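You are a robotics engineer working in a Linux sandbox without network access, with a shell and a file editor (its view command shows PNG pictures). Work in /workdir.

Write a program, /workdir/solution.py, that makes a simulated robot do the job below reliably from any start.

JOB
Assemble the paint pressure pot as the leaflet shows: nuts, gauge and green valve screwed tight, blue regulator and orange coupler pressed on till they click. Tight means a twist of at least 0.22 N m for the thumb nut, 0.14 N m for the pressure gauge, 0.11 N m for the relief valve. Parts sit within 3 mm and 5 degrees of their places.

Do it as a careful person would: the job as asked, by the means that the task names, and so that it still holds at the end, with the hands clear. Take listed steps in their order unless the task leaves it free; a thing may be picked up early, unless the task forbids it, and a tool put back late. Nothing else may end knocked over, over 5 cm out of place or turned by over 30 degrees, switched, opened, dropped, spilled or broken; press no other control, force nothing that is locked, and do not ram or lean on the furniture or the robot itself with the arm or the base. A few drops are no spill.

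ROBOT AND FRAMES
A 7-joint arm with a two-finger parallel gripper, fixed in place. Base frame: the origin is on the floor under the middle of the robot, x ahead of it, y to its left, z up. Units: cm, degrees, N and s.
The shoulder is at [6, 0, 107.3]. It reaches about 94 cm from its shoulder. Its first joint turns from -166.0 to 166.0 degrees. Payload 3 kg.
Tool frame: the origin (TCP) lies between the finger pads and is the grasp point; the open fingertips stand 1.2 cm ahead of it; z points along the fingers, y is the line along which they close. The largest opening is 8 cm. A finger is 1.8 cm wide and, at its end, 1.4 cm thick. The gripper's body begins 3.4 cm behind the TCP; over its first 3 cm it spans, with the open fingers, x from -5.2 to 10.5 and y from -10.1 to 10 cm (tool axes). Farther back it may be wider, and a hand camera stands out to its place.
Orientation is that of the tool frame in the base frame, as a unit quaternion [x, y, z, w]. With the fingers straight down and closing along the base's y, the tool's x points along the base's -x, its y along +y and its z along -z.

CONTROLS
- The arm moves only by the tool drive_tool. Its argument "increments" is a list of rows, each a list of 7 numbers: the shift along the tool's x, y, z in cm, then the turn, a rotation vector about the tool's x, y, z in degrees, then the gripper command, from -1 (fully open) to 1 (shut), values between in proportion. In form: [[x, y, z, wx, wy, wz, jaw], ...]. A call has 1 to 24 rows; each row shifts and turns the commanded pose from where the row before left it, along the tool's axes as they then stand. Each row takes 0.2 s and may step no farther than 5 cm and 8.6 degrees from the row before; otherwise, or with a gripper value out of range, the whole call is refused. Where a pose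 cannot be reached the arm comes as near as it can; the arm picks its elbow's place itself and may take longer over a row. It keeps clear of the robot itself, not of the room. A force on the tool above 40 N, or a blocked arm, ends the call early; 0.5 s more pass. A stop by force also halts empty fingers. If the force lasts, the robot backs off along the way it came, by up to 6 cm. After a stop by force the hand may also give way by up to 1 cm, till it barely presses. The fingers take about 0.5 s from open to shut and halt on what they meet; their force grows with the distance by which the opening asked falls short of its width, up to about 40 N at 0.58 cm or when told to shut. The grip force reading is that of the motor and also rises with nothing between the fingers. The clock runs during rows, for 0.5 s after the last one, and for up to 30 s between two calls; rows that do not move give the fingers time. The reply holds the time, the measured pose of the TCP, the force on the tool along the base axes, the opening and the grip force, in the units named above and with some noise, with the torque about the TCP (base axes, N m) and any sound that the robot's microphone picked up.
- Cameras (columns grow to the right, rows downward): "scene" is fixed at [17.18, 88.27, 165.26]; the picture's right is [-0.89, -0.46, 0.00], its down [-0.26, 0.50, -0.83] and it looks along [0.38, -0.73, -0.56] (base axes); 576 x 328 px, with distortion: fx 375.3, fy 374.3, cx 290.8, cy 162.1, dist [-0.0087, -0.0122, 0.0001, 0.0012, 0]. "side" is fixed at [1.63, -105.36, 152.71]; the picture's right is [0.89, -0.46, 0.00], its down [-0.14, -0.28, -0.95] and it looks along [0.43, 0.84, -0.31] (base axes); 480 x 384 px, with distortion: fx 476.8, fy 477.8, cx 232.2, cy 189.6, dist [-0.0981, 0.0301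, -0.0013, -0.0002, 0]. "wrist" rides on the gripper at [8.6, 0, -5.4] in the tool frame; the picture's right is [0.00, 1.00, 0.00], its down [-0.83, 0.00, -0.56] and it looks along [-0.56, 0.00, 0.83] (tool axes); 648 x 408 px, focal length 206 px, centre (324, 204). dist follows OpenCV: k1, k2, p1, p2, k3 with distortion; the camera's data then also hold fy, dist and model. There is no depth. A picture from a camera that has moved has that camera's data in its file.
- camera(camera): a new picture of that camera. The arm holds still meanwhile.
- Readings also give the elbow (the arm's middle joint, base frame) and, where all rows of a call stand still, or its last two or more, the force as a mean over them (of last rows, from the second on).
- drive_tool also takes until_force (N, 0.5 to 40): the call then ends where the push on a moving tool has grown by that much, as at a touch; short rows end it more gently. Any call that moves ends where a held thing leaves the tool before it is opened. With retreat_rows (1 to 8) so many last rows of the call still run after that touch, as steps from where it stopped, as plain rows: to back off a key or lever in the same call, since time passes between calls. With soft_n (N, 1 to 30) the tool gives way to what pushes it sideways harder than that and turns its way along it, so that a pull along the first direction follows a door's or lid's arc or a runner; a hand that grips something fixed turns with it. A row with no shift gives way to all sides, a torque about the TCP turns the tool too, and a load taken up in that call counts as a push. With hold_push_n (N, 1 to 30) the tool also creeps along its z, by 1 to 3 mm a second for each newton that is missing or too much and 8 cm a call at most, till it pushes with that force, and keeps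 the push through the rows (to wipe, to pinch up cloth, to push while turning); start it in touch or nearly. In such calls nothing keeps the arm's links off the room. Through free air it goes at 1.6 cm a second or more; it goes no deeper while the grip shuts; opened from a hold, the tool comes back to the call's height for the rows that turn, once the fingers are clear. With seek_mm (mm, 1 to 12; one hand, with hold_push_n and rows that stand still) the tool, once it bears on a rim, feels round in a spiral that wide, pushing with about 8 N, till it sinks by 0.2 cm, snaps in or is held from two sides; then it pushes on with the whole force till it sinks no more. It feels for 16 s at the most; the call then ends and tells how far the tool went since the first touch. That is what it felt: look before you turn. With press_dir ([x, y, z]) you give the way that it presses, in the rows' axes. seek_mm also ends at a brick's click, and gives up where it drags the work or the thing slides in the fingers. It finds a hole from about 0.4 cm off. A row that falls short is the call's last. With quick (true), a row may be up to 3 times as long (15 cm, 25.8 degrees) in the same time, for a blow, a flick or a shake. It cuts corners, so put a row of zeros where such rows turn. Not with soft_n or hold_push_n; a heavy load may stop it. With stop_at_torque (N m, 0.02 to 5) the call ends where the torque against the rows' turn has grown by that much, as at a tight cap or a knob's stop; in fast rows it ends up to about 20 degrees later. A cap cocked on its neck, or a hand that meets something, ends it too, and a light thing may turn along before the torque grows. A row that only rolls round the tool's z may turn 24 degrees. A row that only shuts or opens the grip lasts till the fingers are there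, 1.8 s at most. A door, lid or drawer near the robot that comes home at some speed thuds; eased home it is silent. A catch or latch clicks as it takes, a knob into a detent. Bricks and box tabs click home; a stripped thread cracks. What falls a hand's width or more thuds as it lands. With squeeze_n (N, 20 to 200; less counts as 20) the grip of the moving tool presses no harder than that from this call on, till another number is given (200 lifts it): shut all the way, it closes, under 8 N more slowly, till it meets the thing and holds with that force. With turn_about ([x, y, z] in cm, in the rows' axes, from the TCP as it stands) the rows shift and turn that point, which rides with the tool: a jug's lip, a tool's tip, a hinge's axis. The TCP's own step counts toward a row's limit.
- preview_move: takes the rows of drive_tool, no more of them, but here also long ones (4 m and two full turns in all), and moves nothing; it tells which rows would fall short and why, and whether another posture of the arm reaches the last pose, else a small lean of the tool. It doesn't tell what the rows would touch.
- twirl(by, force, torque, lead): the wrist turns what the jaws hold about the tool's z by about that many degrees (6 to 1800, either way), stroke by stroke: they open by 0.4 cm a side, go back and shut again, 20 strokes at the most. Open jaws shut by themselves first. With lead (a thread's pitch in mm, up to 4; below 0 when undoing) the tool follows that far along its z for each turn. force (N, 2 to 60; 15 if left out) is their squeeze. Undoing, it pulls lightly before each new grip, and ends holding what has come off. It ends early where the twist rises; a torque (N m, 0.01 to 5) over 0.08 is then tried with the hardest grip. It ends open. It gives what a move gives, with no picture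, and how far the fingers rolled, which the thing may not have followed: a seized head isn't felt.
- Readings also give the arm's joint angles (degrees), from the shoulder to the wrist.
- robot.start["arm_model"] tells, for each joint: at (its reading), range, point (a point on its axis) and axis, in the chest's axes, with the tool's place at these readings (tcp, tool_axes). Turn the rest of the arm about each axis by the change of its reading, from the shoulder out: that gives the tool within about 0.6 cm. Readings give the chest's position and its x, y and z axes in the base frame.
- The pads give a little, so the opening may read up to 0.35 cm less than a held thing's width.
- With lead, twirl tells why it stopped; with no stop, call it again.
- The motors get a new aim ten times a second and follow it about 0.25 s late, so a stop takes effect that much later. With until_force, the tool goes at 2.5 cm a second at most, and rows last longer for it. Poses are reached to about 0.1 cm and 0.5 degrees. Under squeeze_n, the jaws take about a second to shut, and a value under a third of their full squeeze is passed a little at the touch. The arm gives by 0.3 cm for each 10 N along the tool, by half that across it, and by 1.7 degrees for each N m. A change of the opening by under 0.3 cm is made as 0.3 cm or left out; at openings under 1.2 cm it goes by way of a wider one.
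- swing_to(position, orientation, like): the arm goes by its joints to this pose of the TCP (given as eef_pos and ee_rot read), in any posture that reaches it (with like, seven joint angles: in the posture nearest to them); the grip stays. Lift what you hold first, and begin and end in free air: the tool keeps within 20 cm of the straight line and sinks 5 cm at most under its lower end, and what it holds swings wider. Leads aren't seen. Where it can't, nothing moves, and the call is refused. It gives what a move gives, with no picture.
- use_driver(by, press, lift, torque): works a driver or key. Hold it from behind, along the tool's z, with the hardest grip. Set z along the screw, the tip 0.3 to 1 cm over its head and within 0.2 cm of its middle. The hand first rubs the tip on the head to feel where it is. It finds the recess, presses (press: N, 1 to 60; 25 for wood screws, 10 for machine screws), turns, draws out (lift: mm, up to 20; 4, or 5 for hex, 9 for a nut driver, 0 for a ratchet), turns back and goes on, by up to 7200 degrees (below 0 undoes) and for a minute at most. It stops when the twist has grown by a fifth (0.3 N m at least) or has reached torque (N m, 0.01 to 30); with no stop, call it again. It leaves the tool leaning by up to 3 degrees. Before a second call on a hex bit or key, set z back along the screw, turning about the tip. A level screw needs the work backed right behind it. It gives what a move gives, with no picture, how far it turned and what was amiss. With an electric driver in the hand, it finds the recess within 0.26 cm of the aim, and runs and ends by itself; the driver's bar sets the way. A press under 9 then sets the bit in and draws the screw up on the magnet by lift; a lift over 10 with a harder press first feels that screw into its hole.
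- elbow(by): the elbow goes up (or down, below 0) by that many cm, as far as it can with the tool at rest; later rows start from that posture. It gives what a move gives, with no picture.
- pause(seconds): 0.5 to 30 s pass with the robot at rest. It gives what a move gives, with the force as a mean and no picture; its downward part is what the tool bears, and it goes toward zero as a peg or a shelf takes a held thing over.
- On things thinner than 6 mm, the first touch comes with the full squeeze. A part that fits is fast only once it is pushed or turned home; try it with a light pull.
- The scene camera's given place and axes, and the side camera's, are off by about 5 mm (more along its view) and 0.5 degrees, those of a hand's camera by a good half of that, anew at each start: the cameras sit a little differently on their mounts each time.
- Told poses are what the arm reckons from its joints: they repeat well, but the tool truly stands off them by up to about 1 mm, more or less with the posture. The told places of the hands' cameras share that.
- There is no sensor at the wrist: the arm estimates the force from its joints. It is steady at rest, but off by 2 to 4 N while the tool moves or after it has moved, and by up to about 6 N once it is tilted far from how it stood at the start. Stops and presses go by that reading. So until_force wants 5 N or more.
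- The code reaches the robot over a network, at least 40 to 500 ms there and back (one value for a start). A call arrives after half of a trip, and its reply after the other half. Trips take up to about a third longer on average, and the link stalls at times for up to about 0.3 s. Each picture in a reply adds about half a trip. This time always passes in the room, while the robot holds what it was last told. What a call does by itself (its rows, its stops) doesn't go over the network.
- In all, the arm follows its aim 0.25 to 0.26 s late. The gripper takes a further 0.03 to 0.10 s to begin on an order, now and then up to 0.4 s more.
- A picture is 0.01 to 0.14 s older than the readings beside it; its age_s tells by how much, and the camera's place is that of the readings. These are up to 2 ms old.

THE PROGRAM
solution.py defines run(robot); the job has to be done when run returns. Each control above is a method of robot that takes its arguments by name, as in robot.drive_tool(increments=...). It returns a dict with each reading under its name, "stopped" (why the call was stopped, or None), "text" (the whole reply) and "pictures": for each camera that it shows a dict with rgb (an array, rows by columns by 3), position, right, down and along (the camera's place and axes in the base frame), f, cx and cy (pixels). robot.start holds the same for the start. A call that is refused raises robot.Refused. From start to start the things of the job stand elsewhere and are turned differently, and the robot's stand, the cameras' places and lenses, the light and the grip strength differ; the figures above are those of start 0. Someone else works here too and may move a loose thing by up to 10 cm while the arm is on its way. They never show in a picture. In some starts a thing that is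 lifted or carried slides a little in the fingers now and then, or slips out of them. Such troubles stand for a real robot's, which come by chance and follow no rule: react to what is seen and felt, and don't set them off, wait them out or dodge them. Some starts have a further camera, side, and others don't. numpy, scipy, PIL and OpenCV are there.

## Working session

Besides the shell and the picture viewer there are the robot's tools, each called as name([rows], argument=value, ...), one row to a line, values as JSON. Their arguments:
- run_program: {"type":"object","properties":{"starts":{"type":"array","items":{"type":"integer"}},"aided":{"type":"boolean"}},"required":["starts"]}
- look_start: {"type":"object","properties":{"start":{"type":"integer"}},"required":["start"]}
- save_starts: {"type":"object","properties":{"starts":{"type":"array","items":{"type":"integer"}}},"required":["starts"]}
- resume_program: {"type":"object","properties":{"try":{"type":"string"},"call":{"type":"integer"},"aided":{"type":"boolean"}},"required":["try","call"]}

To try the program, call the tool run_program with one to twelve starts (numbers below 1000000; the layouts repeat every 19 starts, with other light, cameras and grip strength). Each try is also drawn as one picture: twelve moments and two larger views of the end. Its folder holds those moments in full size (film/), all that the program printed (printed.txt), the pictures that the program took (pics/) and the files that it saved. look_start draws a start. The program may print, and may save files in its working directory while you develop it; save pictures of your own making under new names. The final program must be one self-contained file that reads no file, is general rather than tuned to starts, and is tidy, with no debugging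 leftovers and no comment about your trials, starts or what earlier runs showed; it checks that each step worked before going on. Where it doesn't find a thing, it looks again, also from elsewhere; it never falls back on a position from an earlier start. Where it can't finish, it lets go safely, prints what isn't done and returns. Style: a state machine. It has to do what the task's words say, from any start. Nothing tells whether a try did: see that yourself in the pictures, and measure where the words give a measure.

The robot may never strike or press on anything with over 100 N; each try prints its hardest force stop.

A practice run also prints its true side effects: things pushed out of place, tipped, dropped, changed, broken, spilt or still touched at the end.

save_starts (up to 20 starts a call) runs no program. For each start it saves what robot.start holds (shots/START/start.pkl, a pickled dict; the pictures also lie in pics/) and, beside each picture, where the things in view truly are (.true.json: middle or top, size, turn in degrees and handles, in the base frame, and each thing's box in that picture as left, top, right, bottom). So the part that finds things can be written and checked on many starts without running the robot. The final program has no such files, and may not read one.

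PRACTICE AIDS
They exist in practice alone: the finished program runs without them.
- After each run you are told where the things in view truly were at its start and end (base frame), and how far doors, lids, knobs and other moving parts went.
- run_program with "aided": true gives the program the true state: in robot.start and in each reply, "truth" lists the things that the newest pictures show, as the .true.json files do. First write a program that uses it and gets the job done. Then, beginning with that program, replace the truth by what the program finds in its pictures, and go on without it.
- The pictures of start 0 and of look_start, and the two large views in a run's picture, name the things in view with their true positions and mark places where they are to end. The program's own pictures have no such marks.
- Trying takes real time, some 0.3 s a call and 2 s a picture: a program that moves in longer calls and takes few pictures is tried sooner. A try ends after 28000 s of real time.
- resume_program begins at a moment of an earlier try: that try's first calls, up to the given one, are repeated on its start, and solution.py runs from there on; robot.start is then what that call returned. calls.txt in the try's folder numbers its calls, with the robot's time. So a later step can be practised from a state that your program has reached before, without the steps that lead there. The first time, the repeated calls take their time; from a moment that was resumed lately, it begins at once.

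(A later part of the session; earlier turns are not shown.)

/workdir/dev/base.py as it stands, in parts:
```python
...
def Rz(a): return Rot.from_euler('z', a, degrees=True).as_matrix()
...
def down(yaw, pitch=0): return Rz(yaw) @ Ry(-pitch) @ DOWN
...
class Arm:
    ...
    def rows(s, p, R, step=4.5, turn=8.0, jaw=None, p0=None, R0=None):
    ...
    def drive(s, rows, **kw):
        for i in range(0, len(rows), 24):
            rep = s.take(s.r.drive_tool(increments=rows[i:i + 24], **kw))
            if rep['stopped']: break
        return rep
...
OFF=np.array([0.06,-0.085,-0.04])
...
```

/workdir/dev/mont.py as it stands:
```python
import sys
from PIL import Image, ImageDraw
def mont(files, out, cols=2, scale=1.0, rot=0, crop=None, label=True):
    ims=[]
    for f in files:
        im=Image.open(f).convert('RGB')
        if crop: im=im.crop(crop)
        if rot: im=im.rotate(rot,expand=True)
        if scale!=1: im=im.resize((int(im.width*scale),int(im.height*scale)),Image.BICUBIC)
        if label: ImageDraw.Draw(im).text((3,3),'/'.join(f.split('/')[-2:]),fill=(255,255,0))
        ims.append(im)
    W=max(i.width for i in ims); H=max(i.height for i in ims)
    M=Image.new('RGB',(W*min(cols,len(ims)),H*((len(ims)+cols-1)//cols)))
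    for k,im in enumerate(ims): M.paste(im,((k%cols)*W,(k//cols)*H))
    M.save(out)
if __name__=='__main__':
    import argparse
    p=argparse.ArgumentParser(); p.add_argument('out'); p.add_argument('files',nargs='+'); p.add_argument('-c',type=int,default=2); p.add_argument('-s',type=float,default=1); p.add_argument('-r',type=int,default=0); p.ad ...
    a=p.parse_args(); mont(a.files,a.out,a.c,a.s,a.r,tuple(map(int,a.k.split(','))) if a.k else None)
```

```bash
cd /workdir; cut -c1-200 runs/016_start0/printed.txt | head -100; r=runs/016_start0; python3 dev/mont.py v/a.png $r/tube{a,b,c,d,e,f,g}.png $r/coupler{a,b,c,d,e}.png $r/regulator{a,b,c,d,e}.png -c 6 -r 180 -k 204,100,444,400 -s 1.3
```

```text
   TRUE pot lid [60.5, 11.5, 109.7] yaw -89.0 tilt 0 [107.4, 112.0]
move [ 58 -21 122] err [ 0.02 -0.06 -0.02] 0.28 F [ 2.1  0.4 -0.2] M [0.02, 0.37, 0.0] gap 3.59 0.0 t 102.2  [] 
move [ 60.57 -21.08 114.28] err [ 0.04 -0.05  0.02] 0.23 F [1.5 0.  0.4] M [0.12, 0.18, 0.06] gap 3.59 0.1 t 103.6  [] 
fine [ 60.57 -21.08 110.28] 0 [-0.03  0.02 -0.04] [0.   0.23 0.  ] [-0.7  0.2 -1.7]
grip 0 -> 2.29 39.9 [ 60.54 -21.04 110.26] [-0.7 -0.3 -1.1] 106.9 
   TRUE pickup tube [60.5, -21.1, 104.8] yaw -90.0 tilt 0 [97.6, 112.0]
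move [ 60.57 -21.08 126.28] err [ 0.   -0.02 -0.02] 0.16 F [ 0.   0.  -0.2] M [0.08, 0.19, 0.02] gap 2.29 39.5 t 109.4  [] 
   TRUE pickup tube [60.5, -21.1, 120.8] yaw -90.0 tilt 0 [113.6, 128.0]
move [ 60.56  11.42 126.66] err [ 0.12 -0.09  0.05] 0.11 F [ 1.1  0.2 -0.6] M [0.03, 0.19, -0.01] gap 2.29 40.0 t 112.4  [] 
fine [ 60.56  11.42 125.06] 2 [-0.03  0.05  0.03] [-0.23  0.46  0.  ] [ 0.1  0.3 -0.9]
   TRUE pickup tube [60.5, 11.5, 119.6] yaw -90.0 tilt 1 [112.4, 126.9]
move [ 60.71  11.42 125.06] err [0.04 0.03 0.04] 0.16 F [-1.   1.   0.2] M [0.01, 0.03, 0.08] gap 2.29 40.4 t 117.7  [] 
move [ 60.71  11.42 123.16] err [-0.03  0.03 -0.02] 0.16 F [ 2.5 -0.4 -0.6] M [0.04, 0.43, 0.08] gap 2.29 39.9 t 120.0  [] 
   TRUE pickup tube [60.6, 11.5, 117.7] yaw -90.0 tilt 1 [110.5, 124.9]
move [ 60.56  11.42 112.26] err [-0.1  -0.    0.96] 0.0 F [-0.1  0.8  0.7] M [-0.04, 0.06, 0.06] gap 2.29 39.7 t 126.0 stopped in row 22: the force on the tool changed by as much as was asked; the com
    [ 60.46  11.41 113.22] [-0.1  0.8  0.7] [-0.04, 0.06, 0.06] 2.29 39.7 126.0 stopped in row 22: the force on the tool changed by as much as was asked; the commanded pose now lies on the row's line,
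   TRUE pickup tube [60.4, 11.4, 107.8] yaw -90.0 tilt 1 [100.6, 115.0]
   TRUE pot lid [60.5, 11.5, 109.7] yaw -89.0 tilt 0 [107.4, 112.0]
grip 3.2 -> 3.18 0.1 [ 60.45  11.39 113.25] [0.2 0.9 0.8] 128.1 
move [ 60.45  11.39 121.25] err [-0.02  0.02 -0.06] 0.32 F [1.5 1.2 0.4] M [0.12, 0.28, -0.1] gap 3.18 0.0 t 129.5  [] 
   TRUE pickup tube [60.5, 11.4, 107.4] yaw -90.0 tilt 0 [100.2, 114.6]
move [ 52 -14 122] err [-0.04  0.08 -0.19] 0.16 F [1.3 0.8 0.2] M [0.02, 0.26, -0.01] gap 3.59 0.0 t 132.9  [] 
move [ 52.07  -7.58 104.08] err [ 0.02 -0.03  0.06] 0.16 F [ 1.1 -1.1 -1.9] M [0.22, 0.21, 0.03] gap 3.59 0.1 t 135.5  [] 
fine [52.07 -7.58 99.18] 1 [ 0.04  0.03 -0.02] [ 0.11 -0.11  0.  ] [0.3 1.1 0.3]
grip 0 -> 1.92 39.6 [52.12 -7.54 99.27] [2.6 1.9 1.5] 140.2 
move [ 52.07  -7.58 121.58] err [-0.16 -0.1   0.  ] 0.11 F [ 0.1 -0.4 -1.3] M [0.14, 0.03, -0.19] gap 1.92 40.2 t 142.3  [] 
move [ 60.56  11.42 120.06] err [ 0.09  0.04 -0.03] 0.16 F [0.6 0.8 0. ] M [0.07, 0.16, 0.0] gap 1.92 40.0 t 144.4  [] 
fine [ 60.56  11.42 116.56] 2 [ 0.    0.12 -0.01] [-0.57  0.23  0.  ] [ 3.4 -0.6 -0.4]
   TRUE hose coupler [60.4, 11.5, 116.7] yaw -90.0 tilt 0 [114.9, 118.5]
move [ 60.56  11.42 115.06] err [-0.02 -0.01  0.35] 0.11 F [ 0.6 -0.4  0.2] M [0.1, 0.23, 0.05] gap 1.92 39.7 t 151.2 stopped in row 8: the force on the tool changed by as much as was asked; the comma
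    [ 60.54  11.4  115.41] [ 0.6 -0.4  0.2] [0.1, 0.23, 0.05] 1.92 39.7 151.2 stopped in row 8: the force on the tool changed by as much as was asked; the commanded pose now lies on the row's line, as
   TRUE hose coupler [60.4, 11.4, 115.5] yaw -90.0 tilt 0 [113.7, 117.3]
5
    [ 60.55  11.41 115.41] [ 0.3 -0.3  3.8] [0.05, 0.25, 0.09] 1.92 39.5 154.0 None ['mean force: [0.31, -0.32, 4.31]']
   TRUE hose coupler [60.4, 11.4, 115.5] yaw -90.0 tilt 0 [113.7, 117.3]
10
    [ 60.58  11.41 115.4 ] [ 0.1 -0.3  9. ] [0.05, 0.27, 0.1] 1.92 39.9 156.3 None ['mean force: [-0.07, -0.36, 8.76]']
   TRUE hose coupler [60.4, 11.4, 115.5] yaw -90.0 tilt 1 [113.7, 117.3]
15
    [ 60.59  11.42 115.39] [-0.9 -0.5 16. ] [0.03, 0.3, 0.09] 1.92 40.0 158.3 None ['mean force: [-0.87, -0.52, 14.45]']
   TRUE hose coupler [60.4, 11.4, 115.5] yaw -90.0 tilt 1 [113.7, 117.3]
20
    [ 60.59  11.42 115.38] [-1.2 -0.4 19.4] [0.02, 0.31, 0.09] 1.92 40.3 160.5 None ['mean force: [-1.19, -0.51, 18.91]']
   TRUE hose coupler [60.5, 11.4, 115.5] yaw -90.0 tilt 1 [113.7, 117.3]
25
    [ 60.62  11.43 115.24] [ 0.5  0.4 23. ] [-0.03, 0.19, 0.07] 1.92 40.4 162.5 None ['mean force: [0.16, 0.04, 23.21]']
   TRUE hose coupler [60.5, 11.4, 115.5] yaw -90.0 tilt 0 [113.7, 117.3]
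30
    [ 60.57  11.4  115.09] [-4.2 -0.5 30.9] [-0.11, 0.22, 0.01] 1.92 39.8 164.6 None ['mean force: [-2.99, -0.01, 28.44]', 'heard: snap']
   TRUE hose coupler [60.4, 11.4, 115.4] yaw -90.0 tilt 0 [113.6, 117.2]
   TRUE hose coupler [60.4, 11.4, 115.4] yaw -90.0 tilt 0 [113.6, 117.2]
move [ 60.57  11.4  115.59] err [ 0.01  0.01 -0.49] 0.46 F [ 0.4 -0.6  1.1] M [0.21, 0.02, -0.02] gap 1.92 40.0 t 166.6 stopped in row 2: the force on the tool changed by as much as was asked; the com
    [ 60.58  11.41 115.1 ] [ 0.4 -0.6  1.1] [0.21, 0.02, -0.02] 1.92 40.0 166.6 stopped in row 2: the force on the tool changed by as much as was asked; the commanded pose now lies on the row's line, 
   TRUE hose coupler [60.5, 11.4, 115.4] yaw -90.0 tilt 0 [113.6, 117.2]
grip 3.0 -> 3.03 0.1 [ 60.53  11.37 115.11] [-0.1 -0.1  0.8] 168.1 
move [ 60.53  11.37 122.11] err [ 0.01  0.03 -0.01] 0.26 F [ 0.9  0.1 -1.3] M [0.16, 0.18, -0.14] gap 3.03 0.0 t 169.3  [] 
   TRUE hose coupler [60.4, 11.5, 115.4] yaw -90.0 tilt 0 [113.6, 117.2]
   TRUE pot lid [60.5, 11.5, 109.7] yaw -89.0 tilt 0 [107.4, 112.0]
move [ 52 -14 122] err [0.03 0.15 0.09] 0.26 F [-0.4  1.  -0.6] M [0.01, 0.01, -0.14] gap 4.4 0.1 t 172.7  [] 
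move [ 52.07 -27.08 106.98] err [-0.08 -0.04  0.07] 0.11 F [ 1.  -0.7 -0.8] M [0.22, 0.3, 0.01] gap 4.4 0.0 t 174.6  [] 
fine [ 52.07 -27.08 102.08] 0 [0.01 0.03 0.02] [-0.23 -0.11  0.  ] [0.  1.1 0.7]
grip 0 -> 3.03 39.5 [ 52.08 -27.03 102.09] [1.4 0.5 0.6] 178.7 
move [ 52.07 -27.08 124.48] err [0.01 0.04 0.02] 0.58 F [ 1.2  0.5 -0.2] M [0.05, 0.14, -0.13] gap 3.03 40.0 t 180.5  [] 
move [ 62.91   7.34 119.46] err [-0.14 -0.08  0.04] 0.23 F [ 0.2 -0.8  0.5] M [0.34, 0.21, 0.09] gap 3.03 39.5 t 184.0  [] 
fine [ 62.91   7.34 115.96] 2 [-0.01 -0.05  0.06] [0.46 0.   0.46] [ 1.1 -1.2  0.2]
   TRUE air regulator [62.9, 7.3, 114.2] yaw -95.0 tilt 1 [111.5, 116.9]
move [ 62.91   7.34 114.46] err [-0.04  0.05  0.15] 0.62 F [0.7 1.5 2. ] M [-0.05, 0.09, 0.07] gap 3.03 40.3 t 191.7 stopped in row 8: the force on the tool changed by as much as was asked; the comman
    [ 62.87   7.39 114.61] [0.7 1.5 2. ] [-0.05, 0.09, 0.07] 3.03 40.3 191.7 stopped in row 8: the force on the tool changed by as much as was asked; the commanded pose now lies on the row's line, as 
   TRUE air regulator [62.9, 7.4, 112.8] yaw -96.0 tilt 1 [110.1, 115.5]
5
    [ 62.86   7.4  114.61] [0.7 1.5 4.2] [-0.04, 0.06, 0.07] 3.03 40.0 194.4 None ['mean force: [0.66, 1.58, 3.69]']
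   TRUE air regulator [62.9, 7.4, 112.8] yaw -96.0 tilt 1 [110.1, 115.4]
10
    [ 62.86   7.4  114.6 ] [0.4 1.7 8. ] [-0.06, 0.08, 0.07] 3.03 40.2 196.5 None ['mean force: [0.29, 1.6, 8.09]']
   TRUE air regulator [62.9, 7.4, 112.8] yaw -96.0 tilt 0 [110.1, 115.4]
15
    [ 62.86   7.41 114.59] [-0.5  1.6 13.3] [-0.06, 0.12, 0.08] 3.03 39.3 198.5 None ['mean force: [-0.89, 2.1, 13.16]']
   TRUE air regulator [62.9, 7.4, 112.8] yaw -96.0 tilt 0 [110.1, 115.4]
20
    [ 62.87   7.4  114.58] [-2.7  2.7 20.3] [-0.02, 0.18, 0.09] 3.03 39.3 200.6 None ['mean force: [-2.38, 2.78, 18.46]']
   TRUE air regulator [63.0, 7.4, 112.8] yaw -96.0 tilt 0 [110.1, 115.4]
25
    [ 62.89   7.42 114.57] [-1.5  1.4 23.4] [-0.05, 0.15, 0.07] 3.03 39.9 202.8 None ['mean force: [-1.69, 1.55, 22.97]']
   TRUE air regulator [63.0, 7.4, 112.7] yaw -96.0 tilt 1 [110.1, 115.4]
30
    [ 62.89   7.43 114.44] [-2.1  3.  28.1] [0.07, 0.4, 0.01] 3.03 40.1 204.8 None ['mean force: [-2.38, 2.67, 27.3]', 'heard: snap']
   TRUE air regulator [62.9, 7.4, 112.7] yaw -97.0 tilt 0 [110.0, 115.3]
   TRUE air regulator [62.9, 7.4, 112.7] yaw -97.0 tilt 0 [110.0, 115.3]
move [ 62.89   7.43 114.94] err [-0.02 -0.01 -0.78] 0.34 F [-0.3  0.   1.3] M [0.08, 0.18, 0.01] gap 3.07 40.0 t 206.7 stopped in row 2: the force on the tool changed by as much as was asked; the comm
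    [ 62.87   7.42 114.16] [-0.3  0.   1.3] [0.08, 0.18, 0.01] 3.07 40.0 206.7 stopped in row 2: the force on the tool changed by as much as was asked; the commanded pose now lies on the row's line, a
   TRUE air regulator [62.9, 7.4, 112.7] yaw -98.0 tilt 0 [110.0, 115.3]
grip 3.8 -> 3.77 0.1 [ 62.94   7.34 114.17] [0.3 0.7 1. ] 207.9 
move [ 62.94   7.34 121.17] err [-0.01 -0.04  0.  ] 0.5 F [-0.6 -0.7 -0.7] M [0.13, 0.18, -0.19] gap 3.77 0.1 t 209.2  [] 
   TRUE air regulator [62.9, 7.4, 112.7] yaw -98.0 tilt 0 [110.0, 115.3]
   TRUE pot lid [60.5, 11.5, 109.7] yaw -89.0 tilt 0 [107.4, 112.0]
```

View /workdir/v/a.png

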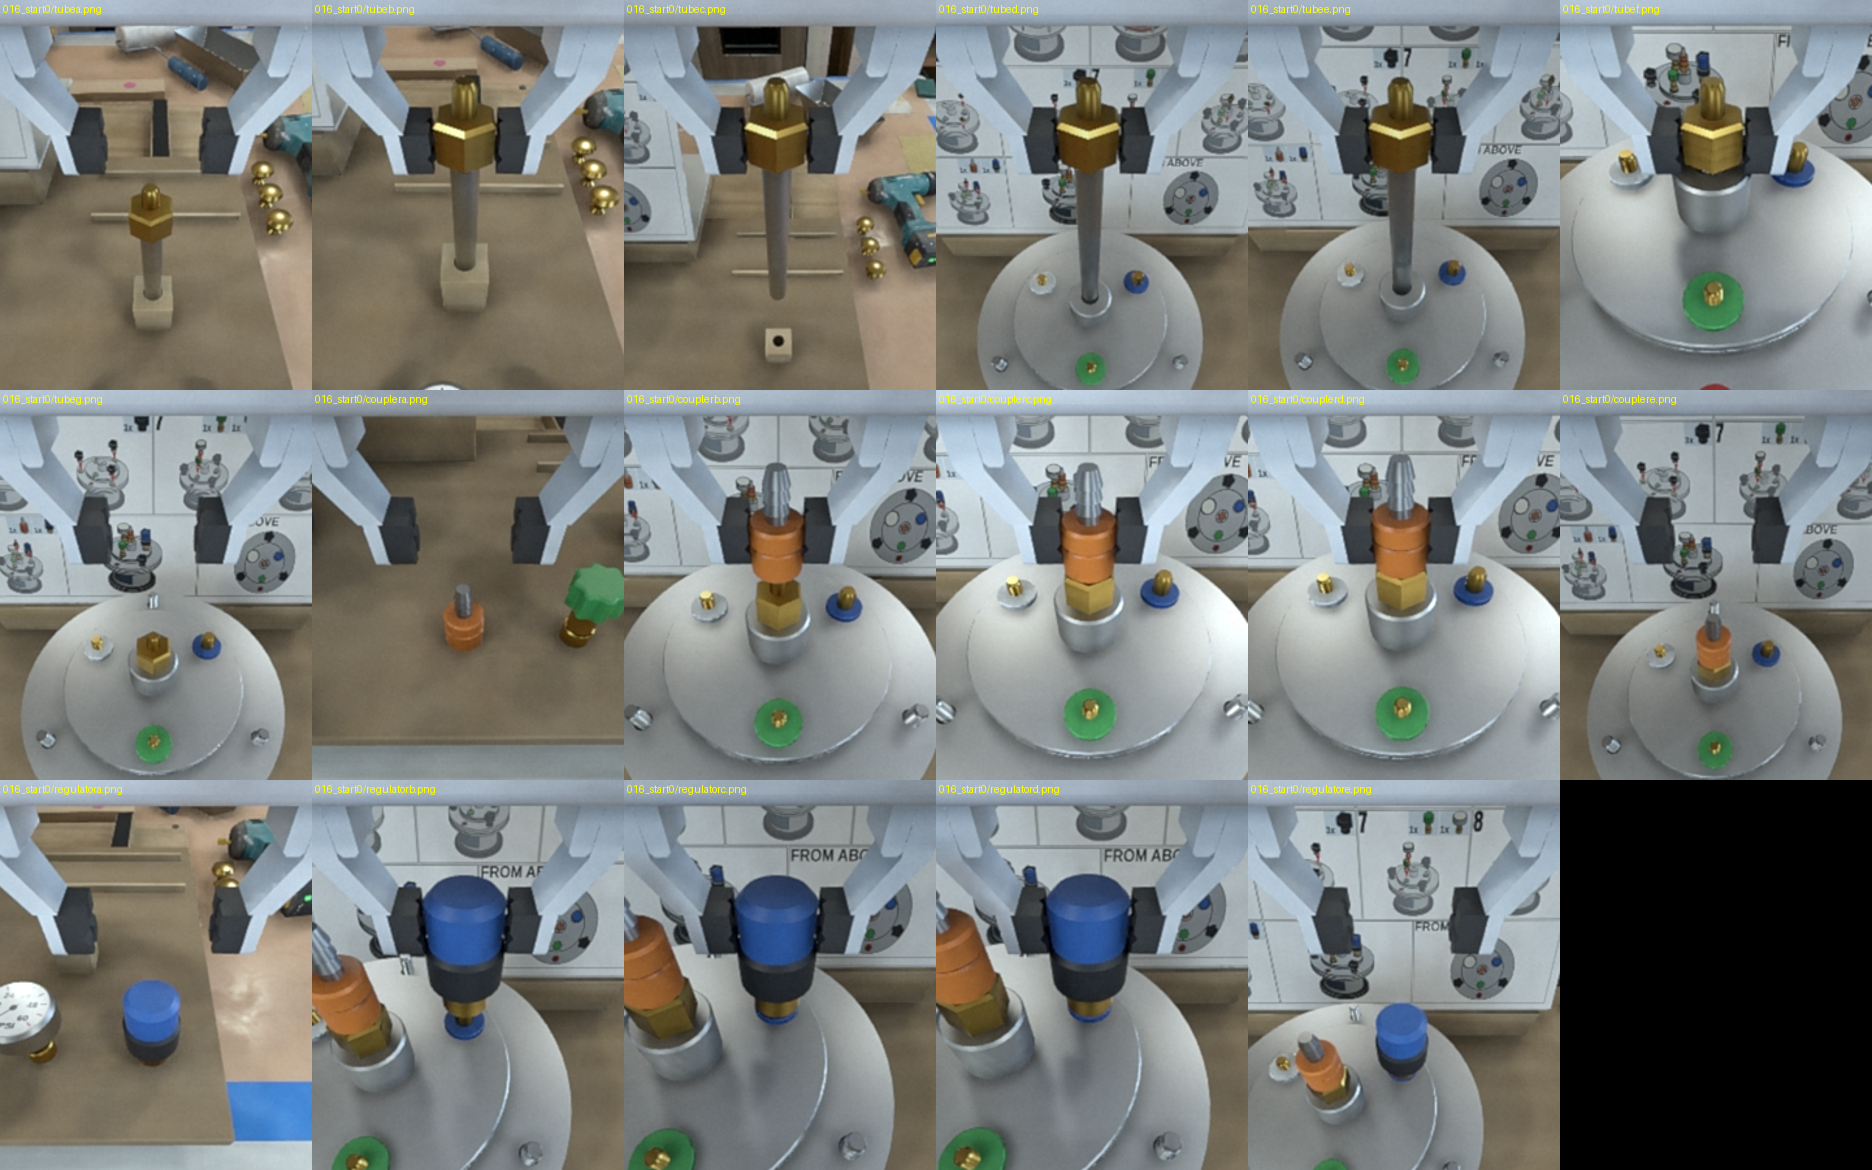

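```bash
cd /workdir
python3 - <<'E'
import json,glob,pickle,numpy as np
ref={'pot liner':(3.5,-19.5),'pot lid':(12,31.5),'pressure pot body':(0,0),'air regulator':(-8.5,-38.5)}
for s in range(19):
    L=[]
    for f in glob.glob(f'shots/{s}/pics/*.true.json'):
        d=json.load(open(f)); L+=d if isinstance(d,list) else d['things']
    t=[t for t in L if t['name'] in ref][0]; by=t['yaw']+90; c,sn=np.cos(np.radians(by)),np.sin(np.radians(by)); B=np.array([[c,-sn],[sn,c]])
    P=np.array(t['centre'][:2])-B@ref[t['name']]
    f=lambda o:(lambda q:f"{np.hypot(*q):5.1f}@{np.degrees(np.arctan2(q[1],q[0]))-by:4.0f}")(P+B@o-[6,0])
    print(s,by,P.round(1),'pot',f((0,0)),'lid',f((12,31.5)),'nut',f((-3,36.8)),'wash',f((-9,37)),'gasket',f((14.5,-33.8)),'reg',f((-8.5,-38.5)),'coup',f((-8.5,-19)),'tube',f((0,-32.5)))
E
cat dev/base.py | sed '/^def reach/,$d' > solution.py; cat >> solution.py <<'E'
def reach(p,R):
    z=R[:,2]; w=p-20.7*z-[6,0,107.3]; u=w-z*(w@z); u/=np.linalg.norm(u)
    return np.linalg.norm(w-8.8*u)
def run(robot):
    a=Arm(robot)
    ref={'pot liner':(3.5,-19.5),'pot lid':(12,31.5),'pressure pot body':(0,0),'air regulator':(-8.5,-38.5)}
    t=[t for t in robot.start['truth'] if t['name'] in ref][0]; by=t['yaw']+90; B=Rz(by)
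    P=np.array([*t['centre'][:2],97.6])-B@np.array([*ref[t['name']],0])
    S=dict(p=a.p.copy(),R=a.R.copy())
    def go(p,R,step=4.9,**kw):
        p=np.array(p,float); rep=a.drive(a.rows(p,R,step=step,turn=8.5,p0=S['p'],R0=S['R']),**kw)
        S.update(p=p,R=R)
        if rep['stopped']: S.update(p=a.p.copy(),R=a.R.copy()); print('   STOP',rep['stopped'][:110],a.p,a.gap,rep['t'],[l for l in rep['text'].split('\n') if 'heard' in l])
        return rep['stopped']
    def jaw(g,sq=200):
        a.jaw=float(np.clip(1-g/4,-1,1)); a.drive([[0,0,0,0,0,0,a.jaw]],squeeze_n=sq)
    def tru(name,p):
        L=[t for t in a.rep.get('truth',[]) if name in t['name']]
        return min(L,key=lambda t:np.linalg.norm(np.array(t['centre'])-p)) if L else None
    def shot(n):
        rep=robot.camera(camera='wrist'); rep['pose']=(a.p,a.R,a.gap); pickle.dump(rep,open(n+'.pkl','wb')); a.rep['truth']=rep.get('truth',[])
    jobs=[('gasket',(14.5,-33.8,1.1),(0,-6.67,0.9),3.2,25),('liner',(3.5,-19.5,4.7),(0,5.35,4.95),2.5,20),('lid',(12,31.5,2.3),(0,0,1.8),4.2,200)]
    jobs+=[('washer',(-9,y,0.9),(0,0,0.9),3.4,20) for y in (23,30,37)]+[('nut',(-3,y,1.35),(0,0,1.1),4.6,20) for y in (22.8,29.8)]
    jobs+=[('valve',(-8.5,-25,2),(0,0,1.8),3.8,20),('gauge',(-8.5,-31.5,2.2),(0,0,2.0),5.2,20),('tube',(0,-32.5,7.2),(0,0,5.9),3.6,200),('coupler',(-8.5,-19,1.8),(0,0,0),3.2,200),('regulator',(-8.5,-38.5,2.65),(0,0,1.9),4.4,200)]
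    for k,(name,o,d,op,sq) in enumerate(jobs):
        c=P+B@o; yaw=by+(180 if name=='liner' and 0 else 0); d=np.array(d,float)
        if name=='liner': d[1]=-d[1]
        if name=='lid': yaw=by+25
        pitch=0
        while reach(c+B@d+[0,0,4],down(yaw,pitch))>70.3 and pitch<24: pitch+=3
        R=down(yaw,pitch)
        if reach(c+B@d+[0,0,4],R)>70.6: print(name,'skip'); continue
        def high(p,z):
            q=np.array([p[0],p[1],z]); u=np.array([p[0]-6,p[1],0]); u/=np.linalg.norm(u)
            while reach(q,R)>70: q-=u*0.5
            return q
        a.jaw=1-op/4; go(high(c+B@d,119),R); go(c+B@d+[0,0,4],R); shot(f'{k}{name}_a'); t=tru(name,c)
        if t is None: print(name,'unseen'); go(high(a.p,119),R); continue
        if np.linalg.norm(np.array(t['centre'])-c)>0.25:
            print(name,'MOVED',(B.T@(np.array(t['centre'])-c)).round(1),t['yaw']+90-by,t['tilt'],a.rep['t']); go(high(a.p,119),R); shot(f'{k}{name}_m'); continue
        g=np.array(t['centre'])+B@d+OFF
        go(g,R,step=2); jaw(0,sq); g0=a.gap; shot(f'{k}{name}_b'); t0=tru(name,c)
        if t0 is None or np.linalg.norm(np.array(t0['centre'])-c)>0.4: print(name,'MOVED late',t0 and (B.T@(np.array(t0['centre'])-c)).round(1),g0)
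        r0=a.R.T@(np.array((t0 or t)['centre'])-a.p)
        h=(g-P)[2]; z=max(P[2]+16+h,119); ok=True
        for n,p in (('up',g+[0,0,4]),('high',high(g,z)),('pot',[*(P+B@[d[0]-2,d[1],0])[:2],z]),('look',None),('back',high(g,z)),('low',g+[0,0,4]),('look2',None),('down',g+[0,0,0.1])):
            if p is None:
                shot(f'{k}{name}_{n}'); t=tru(name,a.p+a.R@r0)
                if t is None: print(name,n,'unseen'); continue
                e=a.R.T@(np.array(t['centre'])-a.p)-r0
                if np.abs(e).max()>0.16 or t['tilt']>2: print(name,n,'SLID',e.round(2),'tilt',t['tilt'],'yaw',t['yaw']+90-by,'gap',g0,a.gap,a.rep['t'])
            elif go(p,R,**(dict(step=1,until_force=8) if n=='down' else {})) and n!='down' or a.gap<g0-0.4:
                print(name,'LOST in',n,'height',round(a.p[2]-g[2],1),'away',np.linalg.norm((a.p-g)[:2]).round(1),g0,a.gap); ok=False; break
        jaw(op); go(a.p+[0,0,4 if ok else 2],R); go(high(a.p,max(119,a.p[2])),R)
        if not ok:
            shot(f'{k}{name}_lost'); t=tru(name,c); print('   lies',t and ((B.T@(np.array(t['centre'])-c)).round(1),t['tilt']))
    print('end',a.rep['t'])
E
```

```text
0 0.0 [60.5 11.5] pot  55.7@  12 lid  79.2@  33 nut  70.6@  43 wash  66.5@  47 gasket  72.5@ -18 reg  53.3@ -30 coup  46.6@  -9 tube  58.4@ -21
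1 0.0 [60.5 11.5] pot  55.7@  12 lid  79.2@  33 nut  70.6@  43 wash  66.5@  47 gasket  72.5@ -18 reg  53.3@ -30 coup  46.6@  -9 tube  58.4@ -21
2 0.0 [60.5  6.5] pot  54.9@   7 lid  76.6@  30 nut  67.3@  40 wash  62.9@  44 gasket  74.2@ -22 reg  56.0@ -35 coup  47.7@ -15 tube  60.4@ -26
3 45.0 [31.1 54.4] pot  59.9@  20 lid  85.9@  37 nut  78.4@  47 wash  74.6@  51 gasket  72.0@ -10 reg  51.0@ -20 coup  47.8@   2 tube  57.5@ -12
4 45.0 [31.1 47.4] pot  53.7@  17 lid  79.0@  37 nut  71.4@  47 wash  67.6@  51 gasket  68.2@ -15 reg  48.5@ -28 coup  42.9@  -4 tube  54.0@ -18
5 45.0 [31.1 40.3] pot  47.5@  13 lid  72.0@  36 nut  64.3@  48 wash  60.6@  52 gasket  65.0@ -21 reg  46.9@ -36 coup  38.7@ -12 tube  51.1@ -25
6 45.0 [41.7 50.9] pot  62.2@  10 lid  84.6@  30 nut  75.2@  39 wash  70.8@  42 gasket  79.2@ -17 reg  59.6@ -28 coup  53.4@  -9 tube  65.0@ -20
7 0.0 [60.5 11.5] pot  55.7@  12 lid  79.2@  33 nut  70.6@  43 wash  66.5@  47 gasket  72.5@ -18 reg  53.3@ -30 coup  46.6@  -9 tube  58.4@ -21
8 45.0 [38.1 40.3] pot  51.6@   6 lid  73.4@  31 nut  64.3@  41 wash  60.1@  45 gasket  71.5@ -23 reg  53.8@ -37 coup  44.7@ -17 tube  57.8@ -28
9 45.0 [31.1 33.2] pot  41.7@   8 lid  65.0@  35 nut  57.2@  48 wash  53.5@  53 gasket  62.4@ -27 reg  46.3@ -45 coup  35.4@ -22 tube  49.2@ -33
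10 0.0 [45.5 11.5] pot  41.1@  16 lid  67.1@  40 nut  60.5@  53 wash  57.3@  58 gasket  58.4@ -22 reg  41.1@ -41 coup  31.9@ -14 tube  44.7@ -28
11 45.0 [38.1 33.2] pot  46.2@   1 lid  66.6@  29 nut  57.3@  41 wash  53.0@  45 gasket  69.1@ -29 reg  53.3@ -45 coup  41.9@ -26 tube  56.1@ -34
12 45.0 [41.7 43.8] pot  56.5@   6 lid  77.7@  29 nut  68.1@  39 wash  63.7@  42 gasket  76.1@ -22 reg  57.9@ -34 coup  49.6@ -16 tube  62.3@ -25
13 45.0 [31.1 33.2] pot  41.7@   8 lid  65.0@  35 nut  57.2@  48 wash  53.5@  53 gasket  62.4@ -27 reg  46.3@ -45 coup  35.4@ -22 tube  49.2@ -33
14 45.0 [41.7 36.8] pot  51.3@   1 lid  71.0@  27 nut  61.2@  38 wash  56.7@  42 gasket  73.6@ -27 reg  57.1@ -41 coup  46.5@ -23 tube  60.3@ -32
15 45.0 [45.2 47.4] pot  61.5@   5 lid  82.2@  27 nut  72.2@  36 wash  67.5@  39 gasket  80.8@ -20 reg  62.1@ -32 coup  54.4@ -14 tube  66.8@ -24
16 45.0 [38.1 33.2] pot  46.2@   1 lid  66.6@  29 nut  57.3@  41 wash  53.0@  45 gasket  69.1@ -29 reg  53.3@ -45 coup  41.9@ -26 tube  56.1@ -34
17 0.0 [55.5 16.5] pot  52.2@  18 lid  78.0@  38 nut  70.7@  49 wash  67.1@  53 gasket  66.3@ -15 reg  46.5@ -28 coup  41.1@  -3 tube  52.0@ -18
18 45.0 [38.1 33.2] pot  46.2@   1 lid  66.6@  29 nut  57.3@  41 wash  53.0@  45 gasket  69.1@ -29 reg  53.3@ -45 coup  41.9@ -26 tube  56.1@ -34
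```

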